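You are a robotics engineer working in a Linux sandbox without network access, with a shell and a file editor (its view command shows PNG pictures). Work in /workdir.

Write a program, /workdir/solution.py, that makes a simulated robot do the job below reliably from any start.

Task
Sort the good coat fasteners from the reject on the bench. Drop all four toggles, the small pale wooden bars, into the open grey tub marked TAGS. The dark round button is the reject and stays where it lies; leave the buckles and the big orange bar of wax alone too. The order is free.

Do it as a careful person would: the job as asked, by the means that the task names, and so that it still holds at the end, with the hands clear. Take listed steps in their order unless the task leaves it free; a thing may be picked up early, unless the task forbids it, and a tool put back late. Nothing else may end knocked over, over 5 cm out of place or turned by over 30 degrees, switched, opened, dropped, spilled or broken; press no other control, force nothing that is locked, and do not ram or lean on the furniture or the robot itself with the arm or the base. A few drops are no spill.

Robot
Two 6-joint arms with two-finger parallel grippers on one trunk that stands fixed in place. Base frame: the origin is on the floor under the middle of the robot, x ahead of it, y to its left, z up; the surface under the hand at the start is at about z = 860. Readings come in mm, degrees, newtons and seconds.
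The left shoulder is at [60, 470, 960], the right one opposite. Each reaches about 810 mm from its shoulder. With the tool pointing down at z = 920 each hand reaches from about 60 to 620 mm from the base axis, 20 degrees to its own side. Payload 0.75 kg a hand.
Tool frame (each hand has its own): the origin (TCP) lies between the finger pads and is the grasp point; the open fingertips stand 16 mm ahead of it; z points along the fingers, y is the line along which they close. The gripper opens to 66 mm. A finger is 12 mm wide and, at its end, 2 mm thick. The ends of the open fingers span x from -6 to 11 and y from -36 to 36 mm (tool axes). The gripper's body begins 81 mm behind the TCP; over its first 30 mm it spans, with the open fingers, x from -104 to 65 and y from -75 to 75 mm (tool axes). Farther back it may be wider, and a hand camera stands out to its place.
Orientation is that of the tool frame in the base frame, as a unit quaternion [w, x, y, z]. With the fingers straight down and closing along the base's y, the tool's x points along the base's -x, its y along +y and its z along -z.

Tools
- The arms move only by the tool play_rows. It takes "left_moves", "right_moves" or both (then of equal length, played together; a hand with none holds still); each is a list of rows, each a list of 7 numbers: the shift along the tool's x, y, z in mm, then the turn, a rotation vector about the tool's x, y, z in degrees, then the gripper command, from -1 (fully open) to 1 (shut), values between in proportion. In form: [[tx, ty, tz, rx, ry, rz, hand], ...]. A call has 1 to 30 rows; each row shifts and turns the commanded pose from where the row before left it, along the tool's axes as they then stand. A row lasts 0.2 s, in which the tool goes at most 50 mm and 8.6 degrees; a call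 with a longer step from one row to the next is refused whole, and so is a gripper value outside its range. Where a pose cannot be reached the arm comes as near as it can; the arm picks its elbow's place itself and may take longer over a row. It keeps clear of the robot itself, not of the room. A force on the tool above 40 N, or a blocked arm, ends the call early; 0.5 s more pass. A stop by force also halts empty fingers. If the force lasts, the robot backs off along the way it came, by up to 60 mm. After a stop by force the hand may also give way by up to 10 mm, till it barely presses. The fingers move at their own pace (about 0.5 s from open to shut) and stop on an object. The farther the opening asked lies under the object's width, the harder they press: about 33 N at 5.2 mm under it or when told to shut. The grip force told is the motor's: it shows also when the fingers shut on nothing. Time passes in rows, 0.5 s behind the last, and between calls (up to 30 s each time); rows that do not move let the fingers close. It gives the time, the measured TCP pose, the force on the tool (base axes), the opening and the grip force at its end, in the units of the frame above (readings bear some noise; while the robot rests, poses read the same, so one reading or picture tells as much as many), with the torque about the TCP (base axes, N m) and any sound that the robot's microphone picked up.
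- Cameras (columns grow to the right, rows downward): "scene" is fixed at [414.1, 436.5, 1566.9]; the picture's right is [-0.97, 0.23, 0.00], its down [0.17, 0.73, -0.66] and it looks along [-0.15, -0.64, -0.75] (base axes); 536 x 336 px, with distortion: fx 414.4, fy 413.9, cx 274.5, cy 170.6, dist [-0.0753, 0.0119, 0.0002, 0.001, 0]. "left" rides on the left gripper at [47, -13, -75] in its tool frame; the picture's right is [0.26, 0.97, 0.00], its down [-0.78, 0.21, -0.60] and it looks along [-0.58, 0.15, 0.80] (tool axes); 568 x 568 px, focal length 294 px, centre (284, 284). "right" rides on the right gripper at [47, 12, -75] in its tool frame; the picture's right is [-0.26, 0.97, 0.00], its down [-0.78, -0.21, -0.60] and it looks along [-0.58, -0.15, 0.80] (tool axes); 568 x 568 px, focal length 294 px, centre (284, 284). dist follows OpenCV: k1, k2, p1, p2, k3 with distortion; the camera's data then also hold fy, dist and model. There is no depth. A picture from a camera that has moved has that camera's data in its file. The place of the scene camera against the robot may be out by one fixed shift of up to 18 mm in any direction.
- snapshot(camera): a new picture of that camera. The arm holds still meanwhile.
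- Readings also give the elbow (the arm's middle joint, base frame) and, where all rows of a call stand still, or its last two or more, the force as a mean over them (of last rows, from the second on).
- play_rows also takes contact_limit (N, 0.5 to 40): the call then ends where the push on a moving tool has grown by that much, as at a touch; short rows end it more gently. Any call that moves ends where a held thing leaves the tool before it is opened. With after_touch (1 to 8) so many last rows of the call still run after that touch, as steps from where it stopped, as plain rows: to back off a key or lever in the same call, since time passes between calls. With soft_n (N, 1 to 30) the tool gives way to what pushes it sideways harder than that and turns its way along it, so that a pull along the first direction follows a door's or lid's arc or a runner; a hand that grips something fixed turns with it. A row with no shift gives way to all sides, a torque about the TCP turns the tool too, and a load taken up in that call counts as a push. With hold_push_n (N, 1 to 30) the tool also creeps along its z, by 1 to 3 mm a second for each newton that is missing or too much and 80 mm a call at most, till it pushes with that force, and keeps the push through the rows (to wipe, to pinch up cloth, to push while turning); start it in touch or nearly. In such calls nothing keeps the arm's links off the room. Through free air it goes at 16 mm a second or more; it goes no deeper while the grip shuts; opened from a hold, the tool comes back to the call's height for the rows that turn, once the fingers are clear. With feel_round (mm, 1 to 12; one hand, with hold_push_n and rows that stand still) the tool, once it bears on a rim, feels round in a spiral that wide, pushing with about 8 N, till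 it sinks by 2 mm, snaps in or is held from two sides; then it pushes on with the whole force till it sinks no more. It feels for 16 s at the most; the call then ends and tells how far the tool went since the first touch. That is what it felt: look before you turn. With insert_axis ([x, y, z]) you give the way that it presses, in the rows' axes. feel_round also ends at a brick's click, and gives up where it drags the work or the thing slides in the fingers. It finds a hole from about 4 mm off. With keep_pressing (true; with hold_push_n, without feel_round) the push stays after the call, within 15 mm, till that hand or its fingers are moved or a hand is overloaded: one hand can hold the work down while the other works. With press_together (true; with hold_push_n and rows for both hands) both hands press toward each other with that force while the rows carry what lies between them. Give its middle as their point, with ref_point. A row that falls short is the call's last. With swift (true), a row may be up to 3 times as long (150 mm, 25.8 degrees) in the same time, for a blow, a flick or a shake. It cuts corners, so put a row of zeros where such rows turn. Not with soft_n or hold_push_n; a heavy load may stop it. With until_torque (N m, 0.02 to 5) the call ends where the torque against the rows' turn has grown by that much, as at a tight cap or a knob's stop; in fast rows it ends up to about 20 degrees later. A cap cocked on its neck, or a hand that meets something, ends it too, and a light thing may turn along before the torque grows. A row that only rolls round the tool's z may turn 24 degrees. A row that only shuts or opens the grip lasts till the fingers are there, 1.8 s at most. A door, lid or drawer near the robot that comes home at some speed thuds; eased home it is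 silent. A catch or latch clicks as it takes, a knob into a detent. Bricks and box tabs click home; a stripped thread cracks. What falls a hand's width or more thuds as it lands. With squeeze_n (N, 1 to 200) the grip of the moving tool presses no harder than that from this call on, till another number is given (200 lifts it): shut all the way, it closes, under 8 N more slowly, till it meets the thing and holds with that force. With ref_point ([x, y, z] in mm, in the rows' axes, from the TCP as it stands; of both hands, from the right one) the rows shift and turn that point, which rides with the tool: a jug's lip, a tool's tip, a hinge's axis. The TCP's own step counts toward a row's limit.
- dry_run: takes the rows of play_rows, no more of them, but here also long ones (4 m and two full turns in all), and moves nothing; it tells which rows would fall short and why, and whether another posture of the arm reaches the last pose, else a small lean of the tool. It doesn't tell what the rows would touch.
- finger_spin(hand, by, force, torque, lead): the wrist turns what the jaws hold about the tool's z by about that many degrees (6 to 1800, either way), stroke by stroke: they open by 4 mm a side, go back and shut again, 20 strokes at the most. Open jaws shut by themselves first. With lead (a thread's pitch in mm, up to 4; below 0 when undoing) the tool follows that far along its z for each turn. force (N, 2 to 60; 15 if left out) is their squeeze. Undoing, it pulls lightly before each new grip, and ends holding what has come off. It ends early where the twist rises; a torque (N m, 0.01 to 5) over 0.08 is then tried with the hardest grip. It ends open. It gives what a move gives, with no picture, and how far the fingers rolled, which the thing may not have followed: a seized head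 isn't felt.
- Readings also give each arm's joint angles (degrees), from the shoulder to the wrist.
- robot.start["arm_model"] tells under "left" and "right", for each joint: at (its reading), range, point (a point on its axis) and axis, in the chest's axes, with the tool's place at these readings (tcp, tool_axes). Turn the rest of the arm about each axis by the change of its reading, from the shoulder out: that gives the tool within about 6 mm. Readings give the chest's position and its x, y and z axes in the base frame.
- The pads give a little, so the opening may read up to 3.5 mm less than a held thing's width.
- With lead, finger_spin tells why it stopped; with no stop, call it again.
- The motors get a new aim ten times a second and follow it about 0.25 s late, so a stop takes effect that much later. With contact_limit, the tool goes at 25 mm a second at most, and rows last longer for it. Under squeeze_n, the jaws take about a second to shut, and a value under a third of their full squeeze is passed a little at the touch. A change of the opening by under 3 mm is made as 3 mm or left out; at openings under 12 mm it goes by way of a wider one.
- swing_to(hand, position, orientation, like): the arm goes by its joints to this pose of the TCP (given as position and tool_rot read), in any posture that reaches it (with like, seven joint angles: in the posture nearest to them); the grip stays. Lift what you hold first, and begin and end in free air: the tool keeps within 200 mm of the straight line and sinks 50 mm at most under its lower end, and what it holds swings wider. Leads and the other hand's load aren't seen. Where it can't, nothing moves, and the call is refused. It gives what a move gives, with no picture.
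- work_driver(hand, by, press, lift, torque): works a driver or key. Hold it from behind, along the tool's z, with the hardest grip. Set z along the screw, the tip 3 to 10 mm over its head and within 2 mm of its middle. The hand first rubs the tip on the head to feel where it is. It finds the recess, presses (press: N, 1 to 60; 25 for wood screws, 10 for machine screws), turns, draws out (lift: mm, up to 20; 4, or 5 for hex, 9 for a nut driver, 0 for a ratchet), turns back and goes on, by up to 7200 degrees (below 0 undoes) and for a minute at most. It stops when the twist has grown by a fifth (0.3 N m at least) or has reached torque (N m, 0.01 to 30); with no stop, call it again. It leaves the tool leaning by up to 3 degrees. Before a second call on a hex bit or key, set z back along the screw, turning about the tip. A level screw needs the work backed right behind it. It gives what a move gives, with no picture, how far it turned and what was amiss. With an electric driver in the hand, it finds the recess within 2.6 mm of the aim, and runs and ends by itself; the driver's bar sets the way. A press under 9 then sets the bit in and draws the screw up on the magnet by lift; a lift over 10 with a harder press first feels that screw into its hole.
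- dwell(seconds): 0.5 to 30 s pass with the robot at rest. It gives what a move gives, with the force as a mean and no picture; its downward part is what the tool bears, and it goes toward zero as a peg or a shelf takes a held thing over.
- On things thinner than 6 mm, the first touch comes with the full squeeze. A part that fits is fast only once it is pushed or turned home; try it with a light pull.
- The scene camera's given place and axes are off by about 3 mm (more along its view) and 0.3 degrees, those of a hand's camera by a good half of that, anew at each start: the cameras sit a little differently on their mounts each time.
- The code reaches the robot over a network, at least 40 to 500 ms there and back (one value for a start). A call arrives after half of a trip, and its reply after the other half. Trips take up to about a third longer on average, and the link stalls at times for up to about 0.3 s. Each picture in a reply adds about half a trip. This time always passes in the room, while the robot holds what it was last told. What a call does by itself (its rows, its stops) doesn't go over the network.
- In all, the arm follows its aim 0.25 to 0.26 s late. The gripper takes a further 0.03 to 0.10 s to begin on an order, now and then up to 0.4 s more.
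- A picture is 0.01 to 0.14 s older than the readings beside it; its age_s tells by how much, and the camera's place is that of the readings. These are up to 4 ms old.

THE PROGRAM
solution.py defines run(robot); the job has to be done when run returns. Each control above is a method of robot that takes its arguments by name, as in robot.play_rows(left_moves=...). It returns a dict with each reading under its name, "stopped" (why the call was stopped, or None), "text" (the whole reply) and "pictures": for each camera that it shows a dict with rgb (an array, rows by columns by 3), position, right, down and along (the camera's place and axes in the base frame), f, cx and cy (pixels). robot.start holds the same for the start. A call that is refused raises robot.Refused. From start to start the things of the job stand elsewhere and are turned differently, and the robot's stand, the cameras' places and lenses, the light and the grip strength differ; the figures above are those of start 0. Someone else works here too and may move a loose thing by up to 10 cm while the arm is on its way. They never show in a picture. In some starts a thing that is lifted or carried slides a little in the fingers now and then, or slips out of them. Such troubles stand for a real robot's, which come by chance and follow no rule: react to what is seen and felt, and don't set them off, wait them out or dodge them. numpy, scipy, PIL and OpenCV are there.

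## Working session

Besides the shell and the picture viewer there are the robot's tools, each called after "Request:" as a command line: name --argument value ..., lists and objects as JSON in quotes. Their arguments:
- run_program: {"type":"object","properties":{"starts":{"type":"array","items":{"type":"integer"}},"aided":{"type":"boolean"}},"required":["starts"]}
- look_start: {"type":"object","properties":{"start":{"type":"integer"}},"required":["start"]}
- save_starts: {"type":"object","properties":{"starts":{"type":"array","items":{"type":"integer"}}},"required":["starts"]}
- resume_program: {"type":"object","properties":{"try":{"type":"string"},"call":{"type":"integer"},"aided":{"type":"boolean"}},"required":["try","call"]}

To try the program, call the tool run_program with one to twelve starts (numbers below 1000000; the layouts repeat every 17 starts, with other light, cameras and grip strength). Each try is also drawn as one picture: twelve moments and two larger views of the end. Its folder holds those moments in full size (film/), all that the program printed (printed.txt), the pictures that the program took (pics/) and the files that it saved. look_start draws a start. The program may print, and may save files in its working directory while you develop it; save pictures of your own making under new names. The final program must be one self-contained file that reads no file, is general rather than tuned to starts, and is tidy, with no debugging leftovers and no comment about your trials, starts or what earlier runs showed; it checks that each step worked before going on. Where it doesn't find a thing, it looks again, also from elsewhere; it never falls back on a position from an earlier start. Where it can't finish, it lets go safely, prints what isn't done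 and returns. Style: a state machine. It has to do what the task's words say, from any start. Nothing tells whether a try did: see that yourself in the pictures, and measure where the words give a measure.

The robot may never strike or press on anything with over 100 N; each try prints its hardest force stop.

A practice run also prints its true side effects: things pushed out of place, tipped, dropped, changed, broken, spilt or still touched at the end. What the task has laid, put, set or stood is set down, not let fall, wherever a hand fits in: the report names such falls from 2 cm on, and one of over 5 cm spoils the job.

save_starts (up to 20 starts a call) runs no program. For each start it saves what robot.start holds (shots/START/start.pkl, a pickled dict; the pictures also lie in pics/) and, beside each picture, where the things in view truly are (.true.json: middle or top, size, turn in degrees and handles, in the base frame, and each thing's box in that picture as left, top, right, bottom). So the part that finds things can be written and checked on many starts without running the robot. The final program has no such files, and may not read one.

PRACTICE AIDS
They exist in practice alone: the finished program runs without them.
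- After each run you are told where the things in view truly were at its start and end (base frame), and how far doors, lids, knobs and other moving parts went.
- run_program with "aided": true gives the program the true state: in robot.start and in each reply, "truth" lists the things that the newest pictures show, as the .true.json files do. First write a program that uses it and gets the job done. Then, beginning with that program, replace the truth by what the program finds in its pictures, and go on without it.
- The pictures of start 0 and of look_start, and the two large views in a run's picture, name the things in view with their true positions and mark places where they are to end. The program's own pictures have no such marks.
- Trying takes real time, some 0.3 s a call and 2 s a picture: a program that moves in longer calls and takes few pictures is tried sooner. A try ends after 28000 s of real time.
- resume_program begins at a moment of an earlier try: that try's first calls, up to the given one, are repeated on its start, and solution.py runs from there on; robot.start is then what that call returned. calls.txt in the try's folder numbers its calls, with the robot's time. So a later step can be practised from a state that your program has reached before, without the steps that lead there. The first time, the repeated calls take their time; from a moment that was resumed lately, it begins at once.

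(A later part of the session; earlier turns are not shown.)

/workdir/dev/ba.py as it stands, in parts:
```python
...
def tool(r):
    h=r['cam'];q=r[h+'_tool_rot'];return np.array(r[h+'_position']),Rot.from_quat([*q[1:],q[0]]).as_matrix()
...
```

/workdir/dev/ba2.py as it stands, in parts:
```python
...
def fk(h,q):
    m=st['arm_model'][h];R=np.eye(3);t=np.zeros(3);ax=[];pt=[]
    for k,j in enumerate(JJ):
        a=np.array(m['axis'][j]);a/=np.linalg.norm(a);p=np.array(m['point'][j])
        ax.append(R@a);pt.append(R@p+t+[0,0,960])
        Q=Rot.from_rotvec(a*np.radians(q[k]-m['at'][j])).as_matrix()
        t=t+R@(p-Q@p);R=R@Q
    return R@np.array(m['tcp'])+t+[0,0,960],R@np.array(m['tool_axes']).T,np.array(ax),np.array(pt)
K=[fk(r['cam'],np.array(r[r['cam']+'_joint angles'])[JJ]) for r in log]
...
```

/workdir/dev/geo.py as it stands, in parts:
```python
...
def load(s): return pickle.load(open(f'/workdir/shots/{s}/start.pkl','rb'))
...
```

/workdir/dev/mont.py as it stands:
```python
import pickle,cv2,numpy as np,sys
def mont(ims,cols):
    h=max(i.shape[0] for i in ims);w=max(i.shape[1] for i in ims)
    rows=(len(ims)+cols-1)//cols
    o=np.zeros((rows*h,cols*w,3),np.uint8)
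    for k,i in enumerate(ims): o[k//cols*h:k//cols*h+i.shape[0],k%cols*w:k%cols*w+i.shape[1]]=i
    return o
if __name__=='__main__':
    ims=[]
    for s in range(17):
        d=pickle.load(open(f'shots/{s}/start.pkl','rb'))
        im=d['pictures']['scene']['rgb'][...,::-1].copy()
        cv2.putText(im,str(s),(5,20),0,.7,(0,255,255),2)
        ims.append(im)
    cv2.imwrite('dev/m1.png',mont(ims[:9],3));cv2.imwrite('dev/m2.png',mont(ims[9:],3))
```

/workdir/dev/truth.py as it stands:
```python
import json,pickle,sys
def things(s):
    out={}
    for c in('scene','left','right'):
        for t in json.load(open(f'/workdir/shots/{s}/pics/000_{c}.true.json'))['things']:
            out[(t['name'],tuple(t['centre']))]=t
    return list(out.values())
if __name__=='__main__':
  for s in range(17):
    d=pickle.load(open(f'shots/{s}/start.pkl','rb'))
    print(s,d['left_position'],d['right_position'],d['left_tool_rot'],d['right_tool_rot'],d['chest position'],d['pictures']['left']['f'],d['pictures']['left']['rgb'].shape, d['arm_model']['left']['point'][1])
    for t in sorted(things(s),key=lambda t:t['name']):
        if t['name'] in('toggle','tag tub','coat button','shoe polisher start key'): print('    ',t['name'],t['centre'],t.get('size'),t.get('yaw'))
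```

```bash
cd /workdir; cat > dev/kin.py <<'E'
import numpy as np
from scipy.spatial.transform import Rotation

UP = np.array([0.0, 0.0, 1.0])
POINTING_DOWN = np.diag([-1.0, 1.0, -1.0])


def unit(v):
    v = np.asarray(v, float)
    return v / np.linalg.norm(v, axis=-1, keepdims=True)


def turn(axis, degrees):
    """Rotation matrices about axes; both arguments broadcast."""
    vec = np.asarray(axis, float) * np.radians(degrees)[..., None]
    return Rotation.from_rotvec(vec.reshape(-1, 3)).as_matrix().reshape(*vec.shape, 3)


def apply(rot, v):
    return (rot @ np.asarray(v)[..., None])[..., 0]


def inverse(rot):
    return np.swapaxes(rot, -1, -2)


def angle_about(axis, a, b):
    """Degrees by which a must turn about axis to point like b."""
    return np.degrees(np.arctan2(np.cross(a, b) @ axis, np.sum(a * b, -1) - (a @ axis) * (b @ axis)))


def wrap(degrees, period=360.0):
    return (degrees + period / 2) % period - period / 2


class Kinematics:
    """Forward and inverse kinematics of one arm with a spherical wrist, in the base frame."""
    JOINTS = [0, 1, 3, 4, 5, 6]

    def __init__(self, model, chest, chest_axes):
        frame = np.array(chest_axes, float).T
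        self.at = np.array(model["at"])[self.JOINTS]
        self.limits = np.array(model["range"])[self.JOINTS]
        self.points = np.array(model["point"])[self.JOINTS] @ frame.T + chest
        self.axes = unit(np.array(model["axis"])[self.JOINTS] @ frame.T)
        self.tcp = frame @ model["tcp"] + chest
        self.tool = Rotation.from_matrix(frame @ np.array(model["tool_axes"]).T).as_matrix()

    def forward(self, q):
        """TCP, tool axes and the points of the six joints."""
        q = np.asarray(q, float)
        rot, shift, joints = np.eye(3), np.zeros(q.shape[:-1] + (3,)), []
        for j, (axis, point) in enumerate(zip(self.axes, self.points)):
            joints.append(apply(rot, point) + shift)
            rot = rot @ turn(axis, q[..., j] - self.at[j])
            shift = joints[-1] - apply(rot, point)
        return apply(rot, self.tcp) + shift, rot @ self.tool, np.stack(joints, -2)

    def solve(self, pos, rot):
        """Elbow-up joint angles for tool poses; NaN where out of reach."""
        shoulder, elbow, wrist = self.points[[1, 2, 4]]
        upper, fore = elbow - shoulder, wrist - elbow
        a, b = np.linalg.norm(upper), np.linalg.norm(fore)
        goal = pos + apply(rot @ self.tool.T, wrist - self.tcp) - shoulder
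        waist = angle_about(self.axes[0], wrist - shoulder, goal)
        cosine = (np.sum(goal ** 2, -1) - a * a - b * b) / (2 * a * b)
        bend = np.degrees(np.arccos(np.clip(cosine, -1, 1))) - angle_about(self.axes[2], upper, fore)
        lift = angle_about(self.axes[1], upper + apply(turn(self.axes[2], bend), fore),
                           apply(turn(self.axes[0], -waist), goal))
        left = inverse(turn(self.axes[0], waist) @ turn(self.axes[1], lift) @ turn(self.axes[2], bend)) @ rot
        along = unit(fore)
        roll = angle_about(self.axes[3], self.tool[:, 2], left[..., 2])
        left = turn(self.axes[3], -roll) @ left
        pitch = angle_about(self.axes[4], self.tool[:, 2], left[..., 2])
        left = turn(self.axes[4], -pitch) @ left
        spin = angle_about(self.axes[5], self.tool[:, 0], left[..., 0])
        q = wrap(np.stack([waist, lift, bend, roll, pitch, spin], -1) + self.at)
        return np.where((cosine < 1)[..., None], q, np.nan)
E
cat > dev/exp2.py <<'E'

import pickle
def run(robot):
    S=robot.start; log=[]; moves=[]
    kin={h:Kinematics(S['arm_model'][h],S['chest position'],S['chest axes']) for h in('left','right')}
    st={'r':S}
    Q=lambda h:np.array(st['r'][h+'_joint angles'])[Kinematics.JOINTS]
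    aim={h:Q(h) for h in kin}
    def ori(yaw,lean=(0,0)):
        l=np.hypot(*lean); t=turn(unit([lean[1],-lean[0],0]),l) if l else np.eye(3)
        return t@turn(UP,yaw)@POINTING_DOWN
    def goq(h,q,g=-1,step=30,tag='',**kw):
        k=kin[h];p0,R0,_=k.forward(aim[h]);p1,R1,_=k.forward(q)
        n=int(max(1,np.ceil(np.linalg.norm(p1-p0)/step),np.ceil(np.abs(q-aim[h]).max()/6)))
        while True:
            P,R,_=k.forward(np.linspace(aim[h],q,n+1))
            rows=np.c_[apply(inverse(R[:-1]),np.diff(P,axis=0)),Rotation.from_matrix(inverse(R[:-1])@R[1:]).as_rotvec(degrees=True),np.full(n,g)]
            if np.linalg.norm(rows[:,3:6],axis=1).max()<8.4 and np.linalg.norm(rows[:,:3],axis=1).max()<48:break
            n+=1
        rows=rows.tolist()
        for i in range(0,n,30):
            st['r']=r=robot.play_rows(**{h+'_moves':rows[i:i+30]},**kw)
        d=q-aim[h];aim[h]=q
        moves.append((h,q,d,Q(h),r[h+'_force'],tag))
        print(tag,h,p1.round(1),(np.array(r[h+'_position'])-p1).round(1),'dq',np.sign(d).astype(int),'lag',(Q(h)-q).round(1),r[h+'_force'],r['stopped'],r[h+'_grip_width'])
        if r['stopped']: aim[h]=Q(h)
    def go(h,p,R,**kw):
        q=kin[h].solve(np.array(p,float),R)
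        if np.isnan(q).any() or (q<kin[h].limits[:,0]+2).any() or (q>kin[h].limits[:,1]-2).any(): print('unreach',p,q);return False
        goq(h,q,**kw);return True
    def snap(c,tag=''):
        r=robot.snapshot(camera=c);log.append({**st['r'],**r,'cam':c,'tag':tag})
    key=[t for t in S['truth'] if t['name']=='shoe polisher start key'][0]['centre']
    go('left',[250,470,1130],ori(0),g=1)
    for h,s in(('right',-1),('left',1)):
        for i,(p,yaw,lean) in enumerate([((280,300,1130),0,(0,0)),((390,300,1140),0,(0,0)),((390,170,1130),0,(0,0)),((330,90,1120),0,(0,0)),((380,30,1120),0,(5,15)),((380,130,1130),50,(0,0)),((400,220,1130),90,(0,0)),((420,150,1130),140,(15,0)),((420,150,1130),180,(25,0)),((300,150,1130),-40,(0,0))]):
            if go(h,[p[0],s*p[1],p[2]],ori(-s*yaw,(lean[0],-s*lean[1])),g=1): snap(h,f's{i}')
        go(h,[300,s*150,1100],ori(0),g=-1)
        T=[t for t in S['truth'] if t['name']=='toggle' and t['centre'][1]*s>0 and t['centre'][0]<key[0]-160]
        tub=[t for t in S['truth'] if t['name']=='tag tub'][0]
        T.sort(key=lambda t:-np.hypot(*(np.array(t['centre'])-tub['centre'])[:2]))
        for t in T[:1]:
            x,y,_=t['centre'];R=ori(wrap(t['yaw'],180))
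            go(h,[x,y,1000],R);snap(h,'h1000')
            go(h,[x,y,930],R);snap(h,'h930')
            go(h,[x,y,930],R,g=-.2);snap(h,'h930n')
            go(h,[x,y,905],R,g=-.2);snap(h,'h905n');snap('scene','h905')
            for z in(895,892,889,886,884,882,880,878,876,874,872,870):
                go(h,[x,y,z],R,g=-.2,step=4,tag='down')
            snap(h,'down')
            for z in(874,878,882,886):go(h,[x,y,z],R,g=-.2,step=4,tag='up')
            go(h,[x,y,930],R,g=-.2)
            go(h,[x,y,900],R,g=-.2)
            go(h,[x,y,868],R,g=-.2,step=2,tag='touch',contact_limit=4)
            goq(h,aim[h],g=1,tag='shut');goq(h,aim[h],g=1,tag='shut');snap(h,'shut')
            go(h,[x,y,900],R,g=1,step=5,tag='lift');snap(h,'lift')
            go(h,[x,y,880],R,g=1,step=5,tag='back');goq(h,aim[h],g=-.2)
            go(h,[x,y,1000],R,g=-.2)
        go(h,[300,s*150,1100],ori(0),g=-1)
        go(h,[250,s*470,1130],ori(0),g=1)
    pickle.dump((S,log,moves),open('log.pkl','wb'))
E
cat > dev/m.py <<'E'
from kin import *
from geo import load
for s in (0,8,14):
  S=load(s)
  for h in('left','right'):
    k=Kinematics(S['arm_model'][h],S['chest position'],S['chest axes'])
    q=np.random.uniform([0,-30,30,-60,30,-170],[80,50,120,60,120,170],(1000,6))
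    p,R,J=k.forward(q);print(np.percentile(np.abs(k.solve(p,R)-q).max(1),[50,99]))
E
python3 dev/m.py; cat dev/kin.py dev/exp2.py > solution.py
```

```text
[0.05667905 2.0932944 ]
[6.10277432e-02 1.79976337e+02]
[6.12091787e-02 1.80172455e+02]
[5.74842009e-02 1.79928745e+02]
[6.9056410e-02 1.7997974e+02]
[5.08477900e-02 1.80018033e+02]
```

Request:
run_program --starts '[0,2,9]' --aided true

```text
start 0: the program ran to its end; ended at 140 s after 123 calls; force stops 0; side effects: none; picture: runs/003_start0/film.png
truly, at the start (base frame, mm): toggle middle [355.0, -213.0, 865.0], turned 106.0 degrees; tag tub middle [442.0, -39.0, 890.0], turned 23.0 degrees; toggle middle [295.0, -180.0, 865.0], turned -68.0 degrees; toggle middle [321.0, 69.0, 865.0], turned 132.0 degrees; toggle middle [436.0, 94.0, 865.0], turned -63.0 degrees; shoe polisher start key middle [508.0, -210.0, 1020.0], slid to -0.0 (shut 0.0, open 2.0); shoe polisher stop key middle [508.0, -270.0, 1020.0], slid to -0.0 (shut 0.0, open 2.0); belt buckle middle [321.0, 220.0, 864.0], turned -90.0 degrees; coat button middle [370.0, -315.0, 863.0], turned -90.0 degrees; belt buckle middle [321.0, 330.0, 864.0], turned -90.0 degrees; bar of shoe wax middle [350.0, -445.0, 875.0], turned -6.0 degrees; shoe polisher brush middle [590.0, -420.0, 995.0], turned to 0.0 degrees (shut 0.0, open 360.0)
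truly, at the end (base frame, mm): toggle middle [355.0, -213.0, 865.0], turned 106.0 degrees; tag tub middle [442.0, -39.0, 890.0], turned 23.0 degrees; toggle middle [303.0, -181.0, 865.0], turned -82.0 degrees; toggle middle [318.0, 64.0, 865.0], turned 128.0 degrees; toggle middle [436.0, 94.0, 865.0], turned -63.0 degrees; bar of shoe wax middle [350.0, -445.0, 875.0], turned -6.0 degrees; coat button middle [370.0, -315.0, 863.0], turned -90.0 degrees; shoe polisher stop key middle [508.0, -270.0, 1020.0], slid to -0.0 (shut 0.0, open 2.0); leather shoe middle [430.0, -668.0, 906.0], turned -90.0 degrees; shoe polisher brush middle [590.0, -420.0, 995.0], turned to 0.0 degrees (shut 0.0, open 360.0); belt buckle middle [321.0, 220.0, 864.0], turned -90.0 degrees; shoe polisher start key middle [508.0, -210.0, 1020.0], slid to -0.0 (shut 0.0, open 2.0); leather shoe middle [430.0, -796.0, 906.0], turned -86.0 degrees
truly, parts that move: shoe polisher start key slides from 0 (shut) to 2 (open) mm: -0 at the start, -0 to -0 on the way, -0 at the end; shoe polisher stop key slides from 0 (shut) to 2 (open) mm: -0 at the start, -0 to -0 on the way, -0 at the end; shoe polisher brush turns from 0 (shut) to 360 (open) degrees: 0 at the start, 0 to 0 on the way, 0 at the end; ultrasonic cleaner lid turns from 0 (shut) to 100 (open) degrees: -0 at the start, -0 to -0 on the way, -0 at the end; ultrasonic cleaner power switch slides from 0 (shut) to 16 (open) mm: -0 at the start, -0 to -0 on the way, -0 at the end; ultrasonic cleaner timer dial turns from 0 (shut) to 70 (open) degrees: 0 at the start, 0 to 0 on the way, 0 at the end; shoe care bench brushes drawer slides from 0 (shut) to 300 (open) mm: 0 at the start, 0 to 0 on the way, 0 at the end; ultrasonic cleaner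 start key slides from 0 (shut) to 2 (open) mm: -0 at the start, -0 to -0 on the way, -0 at the end
wn left [320.9  68.8 874. ] [ 2.2 -0.4  6. ] dq [ 0  1  1 -1 -1 -1] lag [-0.2 -0.5 -0.4  0.2  0.3 -0.1] [2.4, -3.9, 7.7] None 39.4
down left [320.9  68.8 872. ] [ 2.2 -0.5  7.9] dq [ 0  1  1 -1 -1 -1] lag [-0.2 -0.7 -0.5  0.2  0.5 -0.1] [3.4, -4.7, 13.6] None 39.4
down left [320.9  68.8 870. ] [ 2.2 -0.6  9.9] dq [ 0  1  1 -1 -1 -1] lag [-0.2 -0.9 -0.6  0.2  0.8 -0.3] [0.8, -0.4, 15.9] None 39.4
up left [320.9  68.8 874. ] [ 2.2 -0.6  5.9] dq [ 0 -1 -1  1  1  1] lag [-0.2 -0.5 -0.3  0.2  0.2 -0.3] [-0.6, 1.0, 10.8] None 39.4
up left [320.9  68.8 878. ] [ 2.1 -0.4  2. ] dq [ 0 -1 -1  1  1  1] lag [-0.2 -0.2 -0.   0.2 -0.4 -0.1] [-2.0, 4.0, 1.8] None 39.4
up left [320.9  68.8 882. ] [ 0.7  1.8 -1.7] dq [ 0 -1 -1  1  1  1] lag [-0.2  0.1  0.2  0.2 -0.2  0. ] [-5.8, 7.0, -0.7] None 39.5
up left [320.9  68.8 886. ] [-0.4  2.9 -5.4] dq [ 0 -1 -1  1  1  1] lag [-0.2  0.3  0.4  0.2 -0.2  0. ] [-6.1, 10.6, -3.5] None 39.5
 left [320.9  68.8 930. ] [ -0.5   4.  -18.6] dq [ 0 -1 -1  1  1  1] lag [-0.2  1.8  0.8  0.2 -0.4  0. ] [-0.6, 1.4, -8.8] None 39.5
 left [320.9  68.8 900. ] [1.7 0.4 1.9] dq [ 0  1  1 -1 -1 -1] lag [-0.2  0.1 -0.4  0.2  0.4  0. ] [4.5, -6.8, 4.2] None 39.5
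touch left [320.9  68.8 868. ] [ 0.8  1.7 16.4] dq [ 0  1  1 -1 -1 -1] lag [-0.2 -1.2 -1.4  0.2  2.8  0. ] [-4.6, 6.9, -2.8] stopped in row 13 (left hand): the force on the tool changed by as much as was asked; the commanded pose now lies on the row's line, as far along as the tool got 39.5
shut left [321.7  70.2 884.7] [-0.   0.3 -0.2] dq [0 0 0 0 0 0] lag [0. 0. 0. 0. 0. 0.] [-2.8, 2.8, -0.1] None 10.9
shut left [321.7  70.2 884.7] [ 0.1  0.3 -0.1] dq [0 0 0 0 0 0] lag [0. 0. 0. 0. 0. 0.] [-2.8, 2.5, -0.4] None 10.9
lift left [320.9  68.8 900. ] [ -1.7   3.2 -11. ] dq [ 1 -1 -1 -1  1 -1] lag [-0.   1.1  0.4 -0.   0.   0. ] [-2.0, 3.6, -8.7] None 10.9
back left [320.9  68.8 880. ] [ 1.1 -1.5  6. ] dq [ 0  1  1 -1 -1 -1] lag [-0.  -0.3 -0.7 -0.   0.6  0. ] [4.1, -6.7, 4.7] None 10.9
 left [320.9  68.8 880. ] [ 0.9 -1.2  5.4] dq [0 0 0 0 0 0] lag [-0.  -0.3 -0.6 -0.   0.5  0. ] [-0.1, -0.1, 1.9] None 39.8
 left [ 320.9   68.8 1000. ] [  0.2   1.3 -13.6] dq [ 0 -1 -1  1  1  1] lag [-0.   1.5  0.1 -0.   0.3  0. ] [-0.9, 1.6, -9.1] None 39.8
 left [ 300.  150. 1100.] [ 2.4 -3.2 -4.2] dq [-1 -1  1  1  1  1] lag [-0.   1.1 -0.6 -0.   0.  -0.5] [11.1, -15.7, 7.4] None 65.9
 left [ 250.1  469.8 1130. ] [3.4 1.6 1.9] dq [-1 -1  1  1  1 -1] lag [-1.2  0.7 -0.9  0.8  0.1 -1.1] [10.1, -0.6, 7.7] None 0.0

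start 2: the program ran to its end; ended at 152 s after 123 calls; force stops 0; side effects: none; picture: runs/003_start2/film.png
truly, at the start (base frame, mm): toggle middle [427.0, -125.0, 865.0], turned 76.0 degrees; tag tub middle [504.0, 21.0, 890.0], turned 16.0 degrees; toggle middle [332.0, -104.0, 865.0], turned 138.0 degrees; toggle middle [445.0, 205.0, 865.0], turned 144.0 degrees; toggle middle [329.0, 170.0, 865.0], turned 101.0 degrees; belt buckle middle [371.0, 270.0, 864.0], turned -90.0 degrees; shoe polisher start key middle [558.0, -160.0, 1020.0], slid to -0.0 (shut 0.0, open 2.0); coat button middle [367.0, -230.0, 863.0], turned -90.0 degrees; shoe polisher stop key middle [558.0, -220.0, 1020.0], slid to -0.0 (shut 0.0, open 2.0); belt buckle middle [371.0, 380.0, 864.0], turned -90.0 degrees; bar of shoe wax middle [347.0, -360.0, 875.0], turned -6.0 degrees; ultrasonic cleaner power switch middle [506.0, 355.0, 907.0], slid to -0.0 (shut 0.0, open 16.0); ultrasonic cleaner timer dial middle [505.0, 420.0, 907.0], turned to 0.0 degrees (shut 0.0, open 70.0)
truly, at the end (base frame, mm): toggle middle [427.0, -125.0, 865.0], turned 76.0 degrees; tag tub middle [504.0, 21.0, 890.0], turned 16.0 degrees; toggle middle [333.0, -103.0, 866.0], turned 159.0 degrees; toggle middle [445.0, 205.0, 865.0], turned 144.0 degrees; toggle middle [376.0, 142.0, 865.0], turned 103.0 degrees; bar of shoe wax middle [347.0, -360.0, 875.0], turned -6.0 degrees; belt buckle middle [371.0, 380.0, 864.0], turned -90.0 degrees; ultrasonic cleaner timer dial middle [505.0, 420.0, 907.0], turned to 0.0 degrees (shut 0.0, open 70.0); belt buckle middle [371.0, 270.0, 864.0], turned -90.0 degrees; ultrasonic cleaner power switch middle [506.0, 355.0,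 907.0], slid to -0.0 (shut 0.0, open 16.0); leather shoe middle [480.0, -618.0, 906.0], turned -90.0 degrees; measuring jug middle [450.0, 720.0, 932.0], turned 110.0 degrees; coat button middle [367.0, -230.0, 863.0], turned -90.0 degrees; ultrasonic cleaner lid middle [625.0, 450.0, 977.0], turned to -0.0 degrees (shut 0.0, open 100.0); shoe polisher stop key middle [558.0, -220.0, 1020.0], slid to -0.0 (shut 0.0, open 2.0); leather shoe middle [480.0, -746.0, 906.0], turned -86.0 degrees
truly, parts that move: shoe polisher start key slides from 0 (shut) to 2 (open) mm: -0 at the start, -0 to -0 on the way, -0 at the end; shoe polisher stop key slides from 0 (shut) to 2 (open) mm: -0 at the start, -0 to -0 on the way, -0 at the end; ultrasonic cleaner power switch slides from 0 (shut) to 16 (open) mm: -0 at the start, -0 to -0 on the way, -0 at the end; ultrasonic cleaner timer dial turns from 0 (shut) to 70 (open) degrees: 0 at the start, 0 to 0 on the way, 0 at the end; ultrasonic cleaner start key slides from 0 (shut) to 2 (open) mm: -0 at the start, -0 to -0 on the way, -0 at the end; ultrasonic cleaner lid turns from 0 (shut) to 100 (open) degrees: -0 at the start, -0 to -0 on the way, -0 at the end; shoe polisher brush turns from 0 (shut) to 360 (open) degrees: 0 at the start, 0 to 0 on the way, 0 at the end; shoe care bench brushes drawer slides from 0 (shut) to 300 (open) mm: 0 at the start, 0 to 0 on the way, 0 at the end
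.3] None 40.1
down left [329.  169.8 876. ] [-4.4  9.1  9.9] dq [ 1  1  1  1 -1 -1] lag [-0.2 -2.3  1.3 -0.4  1.4 -0. ] [1.6, -1.6, 5.7] None 40.1
down left [329.  169.8 874. ] [-4.7  9.5 10.7] dq [ 0  1  1  1 -1 -1] lag [-0.2 -2.5  1.4 -0.4  1.5 -0. ] [1.3, -2.2, 4.8] None 40.1
down left [329.  169.8 872. ] [-5.   9.8 10.9] dq [ 0  1  1  1 -1 -1] lag [-0.2 -2.5  1.4 -0.4  1.6 -0. ] [1.5, -1.4, 6.1] None 40.1
down left [329.  169.8 870. ] [-5.4 10.2 10.1] dq [ 0  1  1  1 -1 -1] lag [-0.2 -2.5  1.7 -0.4  1.3 -0. ] [1.6, -1.8, 6.4] None 40.1
up left [329.  169.8 874. ] [-6.2 11.   5.8] dq [ 0 -1 -1 -1  1  1] lag [-0.2 -2.1  2.  -0.4  0.9 -0. ] [-4.5, 5.7, 0.1] None 40.1
up left [329.  169.8 878. ] [-7.8 12.8  2. ] dq [-1 -1 -1 -1  1  1] lag [-0.2 -1.7  2.3 -0.4  1.  -0. ] [-5.9, 4.4, -4.0] None 40.1
up left [329.  169.8 882. ] [-7.9 13.1 -0.4] dq [ 1 -1 -1 -1  1  1] lag [-0.2 -1.4  2.2 -0.4  1.  -0. ] [-4.7, 3.4, -5.7] None 40.1
up left [329.  169.8 886. ] [-7.8 13.2 -2.7] dq [ 0 -1 -1 -1  1  1] lag [-0.2 -1.   2.2 -0.4  0.9 -0. ] [-2.2, 1.6, -6.8] None 40.1
 left [329.  169.8 930. ] [-6.  11.5 -5.4] dq [ 0 -1 -1 -1  1  1] lag [-0.2 -0.2  1.4 -0.4  1.3 -0. ] [1.0, 1.6, -8.5] None 40.1
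 left [329.  169.8 900. ] [-4.   8.7 13.3] dq [ 0  1  1  1 -1 -1] lag [-0.2 -2.3  0.6 -0.4  2.2 -0. ] [1.1, -2.0, 6.4] None 40.1
touch left [329.  169.8 868. ] [-5.1  9.5 10.5] dq [ 0  1  1  1 -1 -1] lag [-0.2 -2.4  1.5 -0.4  1.6 -0. ] [1.4, -2.1, 5.7] None 40.1
shut left [329.  169.8 868. ] [-5.4 10.1  8.7] dq [0 0 0 0 0 0] lag [-0.2 -2.2  1.5 -0.4  1.6 -0. ] [-4.2, 4.6, 0.9] None 0.0
shut left [329.  169.8 868. ] [-5.4 10.1  8.7] dq [0 0 0 0 0 0] lag [-0.2 -2.1  1.5 -0.4  1.6 -0. ] [-3.9, 4.6, -0.1] None 0.0
lift left [329.  169.8 900. ] [-7.  12.2 -5.9] dq [ 0 -1 -1 -1  1  1] lag [-0.2 -0.2  1.6 -0.4  1.3 -0. ] [-0.4, 0.1, -8.9] None 0.0
back left [329.  169.8 880. ] [-5.6 10.5  7.8] dq [ 0  1  1  1 -1 -1] lag [-0.2 -2.   1.3 -0.4  1.8 -0. ] [4.6, -3.7, 4.7] None 0.0
 left [329.  169.8 880. ] [-5.9 10.5  7.8] dq [0 0 0 0 0 0] lag [-0.2 -2.   1.3 -0.3  1.8 -0.2] [-2.9, 2.8, -1.4] None 40.1
 left [ 329.   169.8 1000. ] [-4.1  8.5 -5.6] dq [ 0 -1 -1 -1  1  1] lag [-0.2  0.2  0.9 -0.3  1.6 -0.3] [-1.1, 0.0, -8.1] None 40.1
 left [ 300.  150. 1100.] [-2.3  5.1 -6.1] dq [ 1 -1 -1 -1  1  1] lag [ 0.   0.4  0.7 -0.3  1.3 -0.1] [0.5, 1.0, -8.4] None 65.9
 left [ 250.1  470.  1130. ] [-2.2  5.  10. ] dq [-1 -1  1 -1  1 -1] lag [-1.   0.4 -2.2 -0.5  2.3 -1.2] [9.4, -0.9, 6.0] None 0.0

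start 9: the program ran to its end; ended at 139 s after 123 calls; force stops 0; side effects: none; picture: runs/003_start9/film.png
truly, at the start (base frame, mm): toggle middle [370.0, -132.0, 865.0], turned 140.0 degrees; tag tub middle [377.0, 0.0, 890.0], turned -161.0 degrees; toggle middle [270.0, -128.0, 865.0], turned -57.0 degrees; toggle middle [408.0, 141.0, 865.0], turned -18.0 degrees; toggle middle [265.0, 134.0, 865.0], turned -152.0 degrees; belt buckle middle [321.0, 220.0, 864.0], turned -90.0 degrees; shoe polisher start key middle [508.0, -210.0, 1020.0], slid to -0.0 (shut 0.0, open 2.0); coat button middle [370.0, -205.0, 863.0], turned -90.0 degrees; shoe polisher stop key middle [508.0, -270.0, 1020.0], slid to -0.0 (shut 0.0, open 2.0); belt buckle middle [321.0, 330.0, 864.0], turned -90.0 degrees; ultrasonic cleaner power switch middle [456.0, 305.0, 907.0], slid to -0.0 (shut 0.0, open 16.0); bar of shoe wax middle [350.0, -335.0, 875.0], turned -6.0 degrees; ultrasonic cleaner timer dial middle [455.0, 370.0, 907.0], turned to 0.0 degrees (shut 0.0, open 70.0); ultrasonic cleaner lid middle [575.0, 400.0, 977.0], turned to -0.0 degrees (shut 0.0, open 100.0)
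truly, at the end (base frame, mm): toggle middle [370.0, -132.0, 865.0], turned 140.0 degrees; tag tub middle [377.0, 0.0, 890.0], turned -161.0 degrees; toggle middle [270.0, -128.0, 865.0], turned -56.0 degrees; toggle middle [408.0, 141.0, 865.0], turned -18.0 degrees; toggle middle [263.0, 137.0, 865.0], turned -151.0 degrees; belt buckle middle [321.0, 330.0, 864.0], turned -90.0 degrees; bar of shoe wax middle [350.0, -335.0, 875.0], turned -6.0 degrees; ultrasonic cleaner timer dial middle [455.0, 370.0, 907.0], turned to 0.0 degrees (shut 0.0, open 70.0); ultrasonic cleaner start key middle [464.0, 460.0, 893.0], slid to -0.0 (shut 0.0, open 2.0); measuring jug middle [400.0, 670.0, 932.0], turned 110.0 degrees; ultrasonic cleaner power switch middle [456.0, 305.0, 907.0], slid to -0.0 (shut 0.0, open 16.0); shoe polisher stop key middle [508.0, -270.0, 1020.0], slid to -0.0 (shut 0.0, open 2.0); ultrasonic cleaner lid middle [575.0, 400.0, 977.0], turned to -0.0 degrees (shut 0.0, open 100.0); leather shoe middle [430.0, -668.0, 906.0], turned -90.0 degrees; belt buckle middle [321.0, 220.0, 864.0], turned -90.0 degrees; shoe polisher brush middle [590.0, -420.0, 995.0], turned to 0.0 degrees (shut 0.0, open 360.0)
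truly, parts that move: shoe polisher start key slides from 0 (shut) to 2 (open) mm: -0 at the start, -0 to -0 on the way, -0 at the end; shoe polisher stop key slides from 0 (shut) to 2 (open) mm: -0 at the start, -0 to -0 on the way, -0 at the end; ultrasonic cleaner power switch slides from 0 (shut) to 16 (open) mm: -0 at the start, -0 to -0 on the way, -0 at the end; ultrasonic cleaner timer dial turns from 0 (shut) to 70 (open) degrees: 0 at the start, 0 to 0 on the way, 0 at the end; ultrasonic cleaner lid turns from 0 (shut) to 100 (open) degrees: -0 at the start, -0 to -0 on the way, -0 at the end; shoe polisher brush turns from 0 (shut) to 360 (open) degrees: 0 at the start, 0 to 0 on the way, 0 at the end; ultrasonic cleaner start key slides from 0 (shut) to 2 (open) mm: -0 at the start, -0 to -0 on the way, -0 at the end; shoe care bench brushes drawer slides from 0 (shut) to 300 (open) mm: 0 at the start, 0 to 0 on the way, 0 at the end
wn left [265.  134.1 876. ] [ 1.2 -2.3  6.5] dq [ 0  1  1  1 -1 -1] lag [-0.  -0.7 -0.4  0.1  0.3  0. ] [2.2, -1.7, 7.3] None 40.0
down left [265.  134.1 874. ] [ 1.4 -2.8  6.8] dq [ 0  1  1  1 -1 -1] lag [-0.  -0.6 -0.5  0.1  0.3  0. ] [1.9, -1.4, 6.9] None 40.0
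down left [265.  134.1 872. ] [ 1.7 -2.9  7.1] dq [ 0  1  1  1 -1 -1] lag [-0.  -0.6 -0.7  0.1  0.4  0. ] [1.0, -1.5, 6.3] None 40.0
down left [265.  134.1 870. ] [ 1.6 -3.   6.5] dq [ 0  1  1  1 -1 -1] lag [-0.  -0.6 -0.5  0.1  0.3  0. ] [0.2, -2.5, 5.8] None 40.0
up left [265.  134.1 874. ] [ 1.3 -2.6  2.2] dq [ 0 -1 -1 -1  1  1] lag [-0.  -0.1 -0.2  0.1 -0.3  0. ] [1.6, -2.3, 0.4] None 40.0
up left [265.  134.1 878. ] [-0.1 -0.2 -1.9] dq [ 0 -1 -1 -1  1  1] lag [-0.   0.2  0.1  0.1 -0.3  0. ] [-4.1, 5.0, -3.0] None 40.0
up left [265.  134.1 882. ] [-0.9  0.8 -5.2] dq [ 0 -1 -1 -1  1  1] lag [-0.   0.6  0.2  0.1 -0.3  0. ] [-1.6, 3.9, -6.4] None 40.0
up left [265.  134.1 886. ] [-1.4  1.5 -7.6] dq [ 0 -1 -1 -1  1  1] lag [-0.   1.   0.3  0.1 -0.3  0. ] [-0.3, 2.3, -7.8] None 40.0
 left [265.  134.1 930. ] [ -1.3   0.7 -11.1] dq [ 0 -1 -1 -1  1  1] lag [ 0.1  1.4  0.4  0.1 -0.4  0. ] [1.1, -0.4, -8.6] None 40.0
 left [265.  134.1 900. ] [ 0.8 -2.2  7.5] dq [ 0  1  1  1 -1 -1] lag [-0.  -0.8 -0.6  0.1  0.4  0. ] [0.9, -0.8, 6.9] None 40.0
touch left [265.  134.1 868. ] [ 1.5 -2.9  6.7] dq [ 0  1  1  1 -1 -1] lag [-0.  -0.6 -0.5  0.1  0.3  0. ] [1.2, -2.0, 6.2] None 40.0
shut left [265.  134.1 868. ] [ 1.8 -3.4  6.5] dq [0 0 0 0 0 0] lag [-0.  -0.6 -0.5  0.1  0.1  0. ] [-0.7, 1.1, 6.1] None 10.7
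shut left [265.  134.1 868. ] [ 1.8 -3.4  6.5] dq [0 0 0 0 0 0] lag [-0.  -0.6 -0.5  0.1  0.1  0. ] [-0.5, 0.6, 6.4] None 10.7
lift left [265.  134.1 900. ] [ -1.7   1.5 -11.3] dq [ 0 -1 -1 -1  1  1] lag [-0.   1.6  0.   0.1  0.   0. ] [-0.5, -0.4, -10.5] None 10.7
back left [265.  134.1 880. ] [ 1.2 -2.7  5.1] dq [ 0  1  1  1 -1 -1] lag [-0.  -0.2 -0.8  0.1  0.6  0. ] [2.4, -3.2, 5.1] None 10.7
 left [265.  134.1 880. ] [ 0.6 -2.5  3.7] dq [0 0 0 0 0 0] lag [-0.  -0.2 -0.5  0.3  0.3 -0.2] [-1.2, 1.2, 3.5] None 40.0
 left [ 265.   134.1 1000. ] [ -0.1  -0.8 -12. ] dq [ 0 -1 -1 -1  1  1] lag [-0.1  1.5  0.4  0.3 -0.4 -0.2] [-0.1, -1.2, -8.0] None 40.0
 left [ 300.  150. 1100.] [-0.3  0.  -0.7] dq [-1  1 -1 -1  1 -1] lag [-0.1 -0.1  0.4  0.3 -0.2  0.2] [-7.8, 9.6, -9.8] None 65.9
 left [ 250.1  469.9 1130. ] [ 3.6  0.8 -2.9] dq [-1 -1  1 -1  1 -1] lag [-1.   0.7  0.1  0.8 -0.5 -0.9] [9.6, -1.5, 5.6] None 0.0
```

```bash
cd /workdir; cut -c1-170 runs/003_start2/printed.txt | sed -e 's/dq \[[^]]*\]//' | sed -n '1,52p'; cat > dev/m.py <<'E'
from geo import *
from mont import mont
st,log,mv=pickle.load(open('runs/003_start0/log.pkl','rb'))
ims=[]
for i,r in enumerate(log):
    im=r['pictures'][r['cam']]['rgb'][...,::-1].copy()
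    cv2.putText(im,str(i)+r['tag'],(5,20),0,.7,(0,255,255),2);ims.append(im)
cv2.imwrite('dev/m1.png',cv2.resize(mont(ims[:18],6),None,fx=.56,fy=.56,interpolation=cv2.INTER_AREA))
E
python3 dev/m.py
```

```text
 left [ 250.1  470.  1130. ] [ 4.5 -0.6  0.4]  lag [-0.5  1.1 -0.7  0.7  0.1 -0.5] [8.5, -1.5, 7.0] None 0.0
 right [ 280. -300. 1130.] [ 1.   3.2 -2.5]  lag [ 0.2  0.7 -0.1  0.4 -0.1  0.2] [10.8, 9.3, 10.6] None 0.0
 right [ 390.1 -299.9 1140. ] [-4.9 -2.7  3.2]  lag [-0.2 -1.2  0.9  0.5 -0.  -0.2] [-14.8, -6.7, -13.9] None 0.0
 right [ 390. -170. 1130.] [ 0.6 -1.2  5. ]  lag [-0.2  0.2 -1.4  0.3  0.9 -0.3] [-19.3, -17.6, -18.4] None 0.0
 right [ 330.  -90. 1120.] [-1.  -2.   3.3]  lag [-0.1 -0.6  0.3  0.1  0.1 -0.2] [-13.9, -22.2, -16.6] None 0.0
 right [ 380.  -30. 1120.] [-3.1 -1.4  5.3]  lag [ 0.2 -0.2 -0.7  0.   0.8  0.2] [-6.9, -7.1, -3.8] None 0.0
 right [ 380.  -129.8 1130. ] [  4.3   6.4 -11.3]  lag [-0.   2.3 -1.6  0.6  0.2  0.3] [20.8, 22.9, 14.2] None 0.0
 right [ 399.9 -219.7 1130. ] [ 3.3  3.9 -7.6]  lag [-0.   1.7 -1.1  0.5  0.5  0.3] [22.1, 16.4, 15.3] None 0.0
 right [ 419.8 -149.8 1130. ] [-1.3 -4.2  2.2]  lag [-0.6 -0.6  0.4  0.9  0.4  0.1] [-15.9, -17.1, -14.2] None 0.0
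 right [ 419.7 -149.8 1129.9] [ 3.4  2.1 -9.7]  lag [-0.4  1.5 -0.6  0.6  0.5  0.2] [16.8, 19.0, 11.8] None 0.0
 right [ 299.9 -150.1 1130. ] [ 3.5  0.5 -8. ]  lag [-0.3  1.   0.2 -0.1 -0.  -0.5] [4.3, 3.8, -1.8] None 0.0
 right [ 300. -150. 1100.] [ 2.8  1.5 -6.8]  lag [-0.3  0.9  0.   0.2 -0.2  0.4] [11.9, 16.1, 8.6] None 65.9
 right [ 331.9 -104.1 1000. ] [ 0.6 -0.9  6.8]  lag [-0.1 -0.6 -0.3  0.2  0.4 -0.5] [0.2, 1.0, 6.1] None 65.9
 right [ 331.9 -104.1  930. ] [1.8 0.5 9.5]  lag [-0.1 -0.7 -0.8  0.1  0.7 -0.2] [2.7, 3.2, 7.6] None 65.9
 right [ 331.9 -104.1  930. ] [1.6 0.3 7.9]  lag [-0.1 -0.7 -0.4  0.1  0.3 -0.2] [4.5, 3.0, 6.8] None 39.9
 right [ 331.9 -104.1  905. ] [0.9 1.4 8.5]  lag [ 0.1 -0.9 -0.4  0.1  0.3  0. ] [4.1, 2.2, 6.2] None 39.9
down right [ 331.9 -104.1  895. ] [1.  2.  8.8]  lag [ 0.1 -0.9 -0.5  0.1  0.4  0. ] [2.2, 3.8, 6.5] None 39.9
down right [ 331.9 -104.1  892. ] [1.3 2.  9.1]  lag [ 0.1 -0.9 -0.5  0.1  0.4  0. ] [3.3, 3.2, 7.0] None 39.9
down right [ 331.9 -104.1  889. ] [ 1.1  1.7 10.3]  lag [ 0.1 -1.  -0.4  0.1  0.5  0. ] [3.0, 3.3, 6.6] None 39.9
down right [ 331.9 -104.1  886. ] [ 1.4  2.3 10.2]  lag [ 0.1 -0.9 -0.7  0.1  0.6  0. ] [2.4, 3.9, 6.3] None 39.9
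down right [ 331.9 -104.1  884. ] [1.1 1.9 9.1]  lag [ 0.1 -0.9 -0.4  0.1  0.4  0. ] [3.4, 3.3, 7.3] None 39.9
down right [ 331.9 -104.1  882. ] [1.5 2.2 9.1]  lag [ 0.1 -0.9 -0.5  0.1  0.4  0. ] [3.0, 3.9, 6.8] None 39.9
down right [ 331.9 -104.1  880. ] [ 1.5  2.2 10. ]  lag [ 0.1 -0.8 -0.6  0.1  0.6  0. ] [2.8, 1.7, 6.3] None 39.9
down right [ 331.9 -104.1  878. ] [1.2 2.3 9.6]  lag [ 0.1 -1.  -0.5  0.1  0.4  0. ] [3.1, 2.6, 7.0] None 39.9
down right [ 331.9 -104.1  876. ] [1.7 2.5 8.7]  lag [ 0.1 -0.7 -0.5  0.1  0.3  0. ] [2.6, 3.4, 6.3] None 39.9
down right [ 331.9 -104.1  874. ] [1.1 2.1 8.5]  lag [ 0.1 -0.8 -0.4  0.1  0.4  0. ] [2.2, 3.5, 7.3] None 39.9
down right [ 331.9 -104.1  872. ] [1.6 2.4 8.3]  lag [ 0.1 -0.8 -0.5  0.1  0.4  0. ] [2.4, 4.3, 6.8] None 39.9
down right [ 331.9 -104.1  870. ] [1.8 2.8 8.3]  lag [ 0.1 -0.6 -0.6  0.1  0.4  0. ] [2.4, 3.4, 6.6] None 39.9
up right [ 331.9 -104.1  874. ] [1.4 2.  3.7]  lag [ 0.1 -0.3 -0.2  0.1 -0.1  0. ] [2.2, 3.6, 1.1] None 39.9
up right [ 331.9 -104.1  878. ] [-0.1  0.3 -0.5]  lag [ 0.1  0.   0.1  0.1 -0.2  0. ] [-5.2, -5.6, -2.0] None 39.9
up right [ 331.9 -104.1  882. ] [-0.1 -1.  -4.6]  lag [-0.   0.3  0.3  0.1 -0.4 -0.1] [-4.8, -5.5, -3.6] None 39.9
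up right [ 331.9 -104.1  886. ] [-1.4 -2.5 -8. ]  lag [-0.   0.7  0.6  0.1 -0.4 -0.1] [-2.8, -4.6, -6.5] None 39.9
 right [ 331.9 -104.1  930. ] [ -1.   -1.2 -14.9]  lag [ 0.1  1.7  0.2  0.1 -0.2 -0.1] [-0.7, -1.5, -9.6] None 39.9
 right [ 331.9 -104.1  900. ] [2.7 3.2 6.9]  lag [-0.  -0.2 -1.1  0.1  0.6 -0.1] [4.4, 5.0, 5.3] None 39.9
touch right [ 331.9 -104.1  868. ] [2.4 2.7 8.8]  lag [-0.  -0.7 -0.6  0.1  0.4 -0.1] [1.3, 0.8, -0.8] stopped in row 17 (right hand): the force on 
shut right [ 334.  -101.6  876.5] [-1.4 -2.1  0.4]  lag [ 0.   0.  -0.1  0.   0.9  0. ] [-3.1, -4.1, -0.2] None 11.0
shut right [ 334.  -101.6  876.5] [-1.4 -2.1  0.5]  lag [ 0.   0.  -0.1  0.   0.9  0. ] [-3.1, -3.3, 0.0] None 11.0
lift right [ 331.9 -104.1  900. ] [ -3.9  -5.7 -13.7]  lag [-0.   1.3  0.6  0.1  0.6 -0.1] [-1.5, -1.6, -10.4] None 10.8
back right [ 331.9 -104.1  880. ] [-0.1 -0.9  4.2]  lag [-0.  -0.2 -0.5  0.1  1.1  0. ] [5.8, 7.6, 4.3] None 10.8
 right [ 331.9 -104.1  880. ] [-0.8 -0.6  3.9]  lag [-0.  -0.2 -0.4  0.3  1.1  0. ] [-0.4, 0.1, 0.7] None 39.9
 right [ 331.9 -104.1 1000. ] [ -1.2  -1.3 -14.5]  lag [ 0.1  1.8 -0.   0.1  0.8  0. ] [-1.8, -0.8, -8.9] None 39.9
 right [ 300. -150. 1100.] [  1.9   2.9 -10.8]  lag [ 0.   2.3 -1.   0.1  1.3  0.6] [-0.4, -0.6, -9.6] None 65.9
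 right [ 250.1 -469.9 1130. ] [5.3 1.9 5.7]  lag [ 0.1  1.5 -2.2  0.5  1.1  0.1] [11.3, 1.4, 7.8] None 0.0
 left [ 280.  300. 1130.] [1.2 1.1 3.8]  lag [-0.9  0.1 -0.8  0.8  0.6 -0.6] [-7.5, 6.2, -9.3] None 0.0
 left [ 390.1  300.  1140. ] [1.2 0.5 1.6]  lag [-0.4  0.1 -0.4  0.7 -0.  -0.2] [-13.5, 6.2, -11.9] None 0.0
 left [ 390.  170. 1130.] [3.1 1.9 1.4]  lag [-0.7 -0.2 -0.1  0.7 -0.3 -0.4] [-15.5, 14.2, -15.2] None 0.0
 left [ 330.   90. 1120.] [1.6 0.  2.6]  lag [-0.3  0.1 -0.6  0.4  0.1 -0. ] [-14.3, 19.4, -15.7] None 0.0
 left [ 380.   30. 1120.] [-5.   5.8 -0.3]  lag [ 0.3  0.4 -1.2 -0.6  2.8  0.4] [-3.9, 5.6, 0.2] None 0.0
 left [ 380.1  129.9 1130. ] [-1.2  1.  -9. ]  lag [ 0.1  1.2 -0.  -0.2  1.4  0.3] [18.6, -21.8, 15.5] None 0.0
 left [ 400.   219.8 1130. ] [-1.6  1.  -2.4]  lag [ 0.2  1.4 -1.6 -0.3  2.6  0.1] [17.0, -13.4, 13.3] None 0.0
 left [ 419.9  149.8 1130. ] [-5.7  8.4  3.8]  lag [-0.1 -0.8  0.3 -0.3  2.2  0. ] [-12.7, 13.5, -11.2] None 0.0
 left [ 419.8  149.8 1129.9] [-1.5  3.1 -7.5]  lag [-0.1  1.  -0.5 -0.1  2.2 -0.2] [14.0, -17.2, 10.4] None 0.0
```

View /workdir/dev/m1.png

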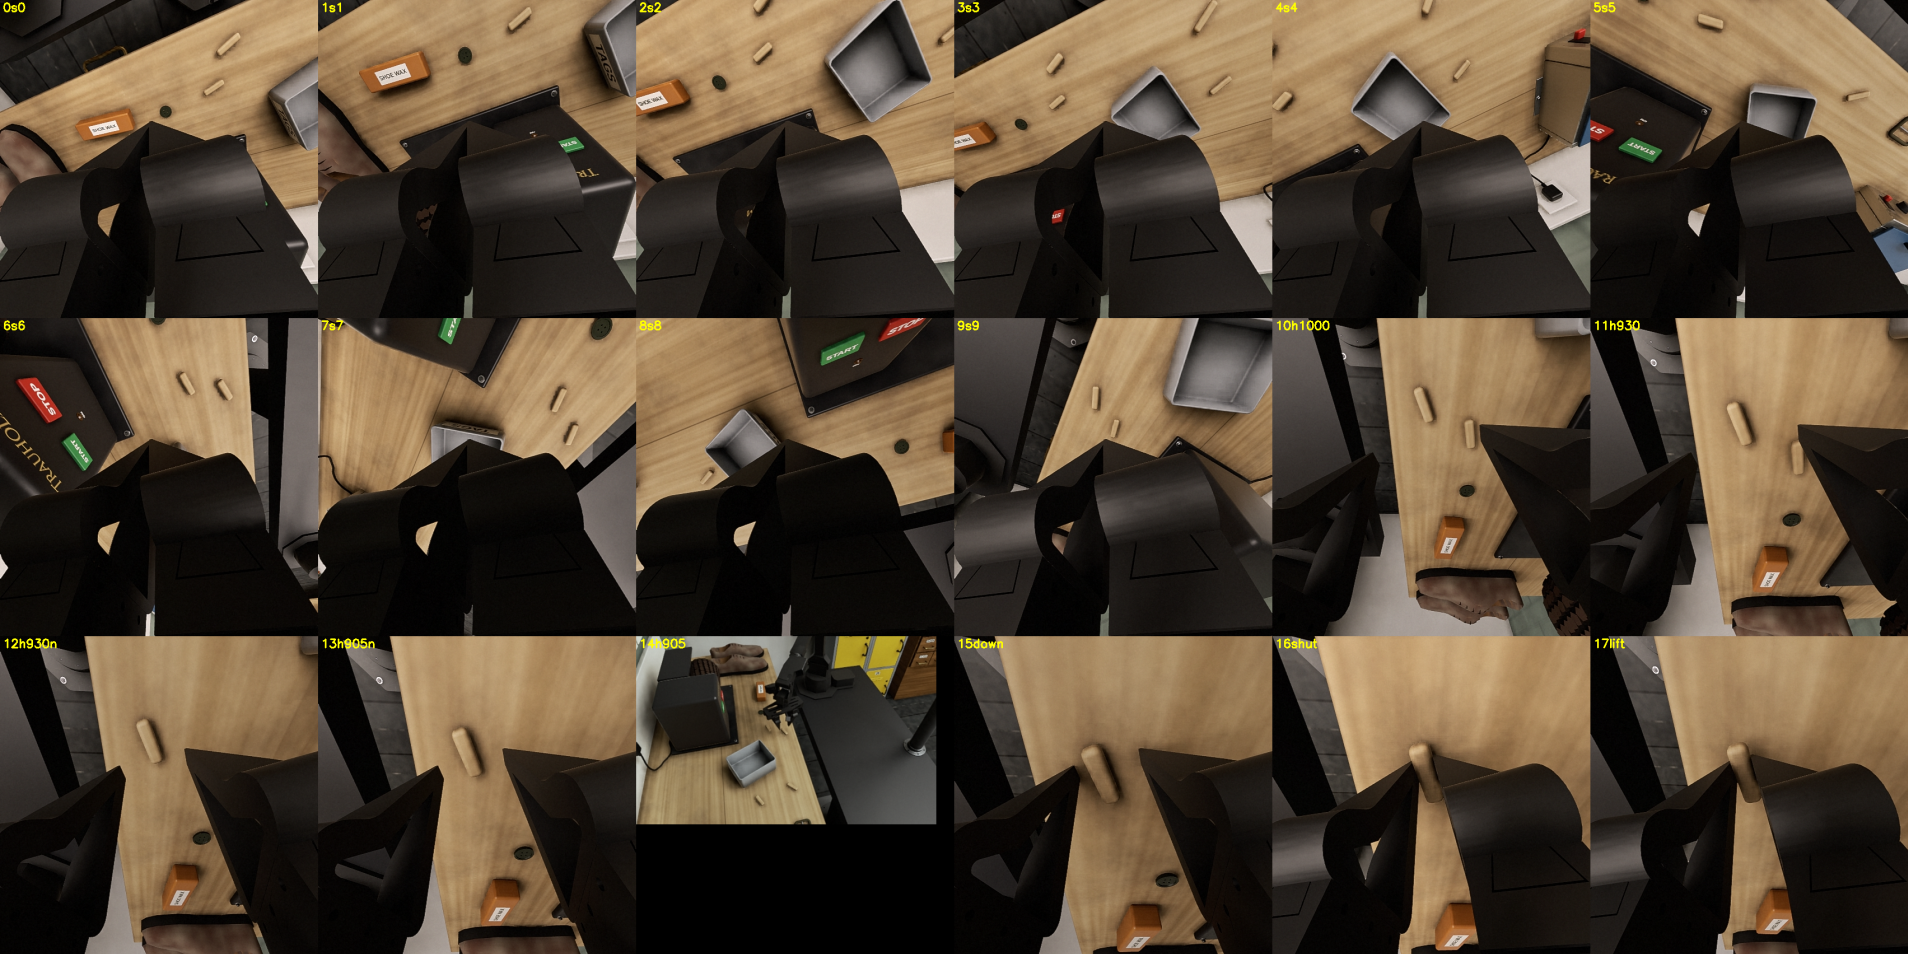

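```bash
cd /workdir; python3 - <<'E'
s=open('dev/exp2.py').read()
a=s.index("    key=[t for")
s=s[:a].replace("        print(tag,h","        if r['stopped']:print(tag,h").replace("moves.append((h,q,d,Q(h),r[h+'_force'],tag))","moves.append((h,q,d,Q(h),r[h+'_force'],r[h+'_torque'],tag))")+'''
    go('left',[250,470,1130],ori(0))
    for h,s in(('right',-1),('left',1)):
        for i,(p,yaw,lean) in enumerate([((280,330,1130),0,(0,0)),((380,280,1130),0,(0,0)),((380,160,1120),0,(0,0)),((300,90,1120),0,(0,0)),((380,60,1120),0,(5,15)),((360,150,1130),45,(0,0)),((380,220,1130),80,(0,0)),((300,200,1200),0,(10,0)),((300,150,1130),-40,(0,0))]):
            if go(h,[p[0],s*p[1],p[2]],ori(-s*yaw,(lean[0],-s*lean[1]))): snap(h,f's{i}')
        go(h,[250,s*470,1130],ori(0))
    if abs(S['left_position'][1]-120.5)<1:
        go('left',[330,200,1100],ori(0))
        for roll,g in((0,-1),(0,.6),(90,.6),(90,-1)):
            R=turn([0,1,0],0)@turn([1,0,0],-90)@turn(UP,roll)@POINTING_DOWN
            if roll==0 and g==-1: go('left',[350,60,1050],ori(0,(0,-45)))
            go('left',[350,-60,980],R,g=g)
            go('right',[330,-90,1130],ori(0));snap('right',f'g{roll}');snap('scene',f'g{roll}')
            go('right',[300,-250,1130],ori(0))
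        go('left',[350,60,1050],ori(0,(0,-45)));go('left',[330,200,1100],ori(0))
    pickle.dump((S,log,moves),open('log.pkl','wb'))
'''
open('dev/exp3.py','w').write(s)
E
python3 - <<'E'
import sys;sys.path.insert(0,'/workdir/dev')
from kin import *
from geo import load
S=load(2);k=Kinematics(S['arm_model']['left'],S['chest position'],S['chest axes'])
for roll in(0,90):
    R=turn([1,0,0],-90)@turn(UP,roll)@POINTING_DOWN
    print(R.round(1),k.solve(np.array([350,-60,980.]),R))
E
cat dev/kin.py dev/exp3.py > solution.py
```

```text
[[-1.  0.  0.]
 [ 0.  0. -1.]
 [ 0. -1. -0.]] [ 48.68221089  33.30590355  98.03429882 126.9652845   55.69464731
 -53.18885785]
[[-0. -1.  0.]
 [-0.  0. -1.]
 [ 1. -0. -0.]] [ 48.69980287  33.29206306  98.06720749 126.99273282  55.69555234
  36.78307007]
```

```bash
cd /workdir; sed -i 's/(90,.6),(90,-1)/(-90,.6),(-90,-1)/' dev/exp3.py; cat dev/kin.py dev/exp3.py > solution.py
```

```text
(no output)
```

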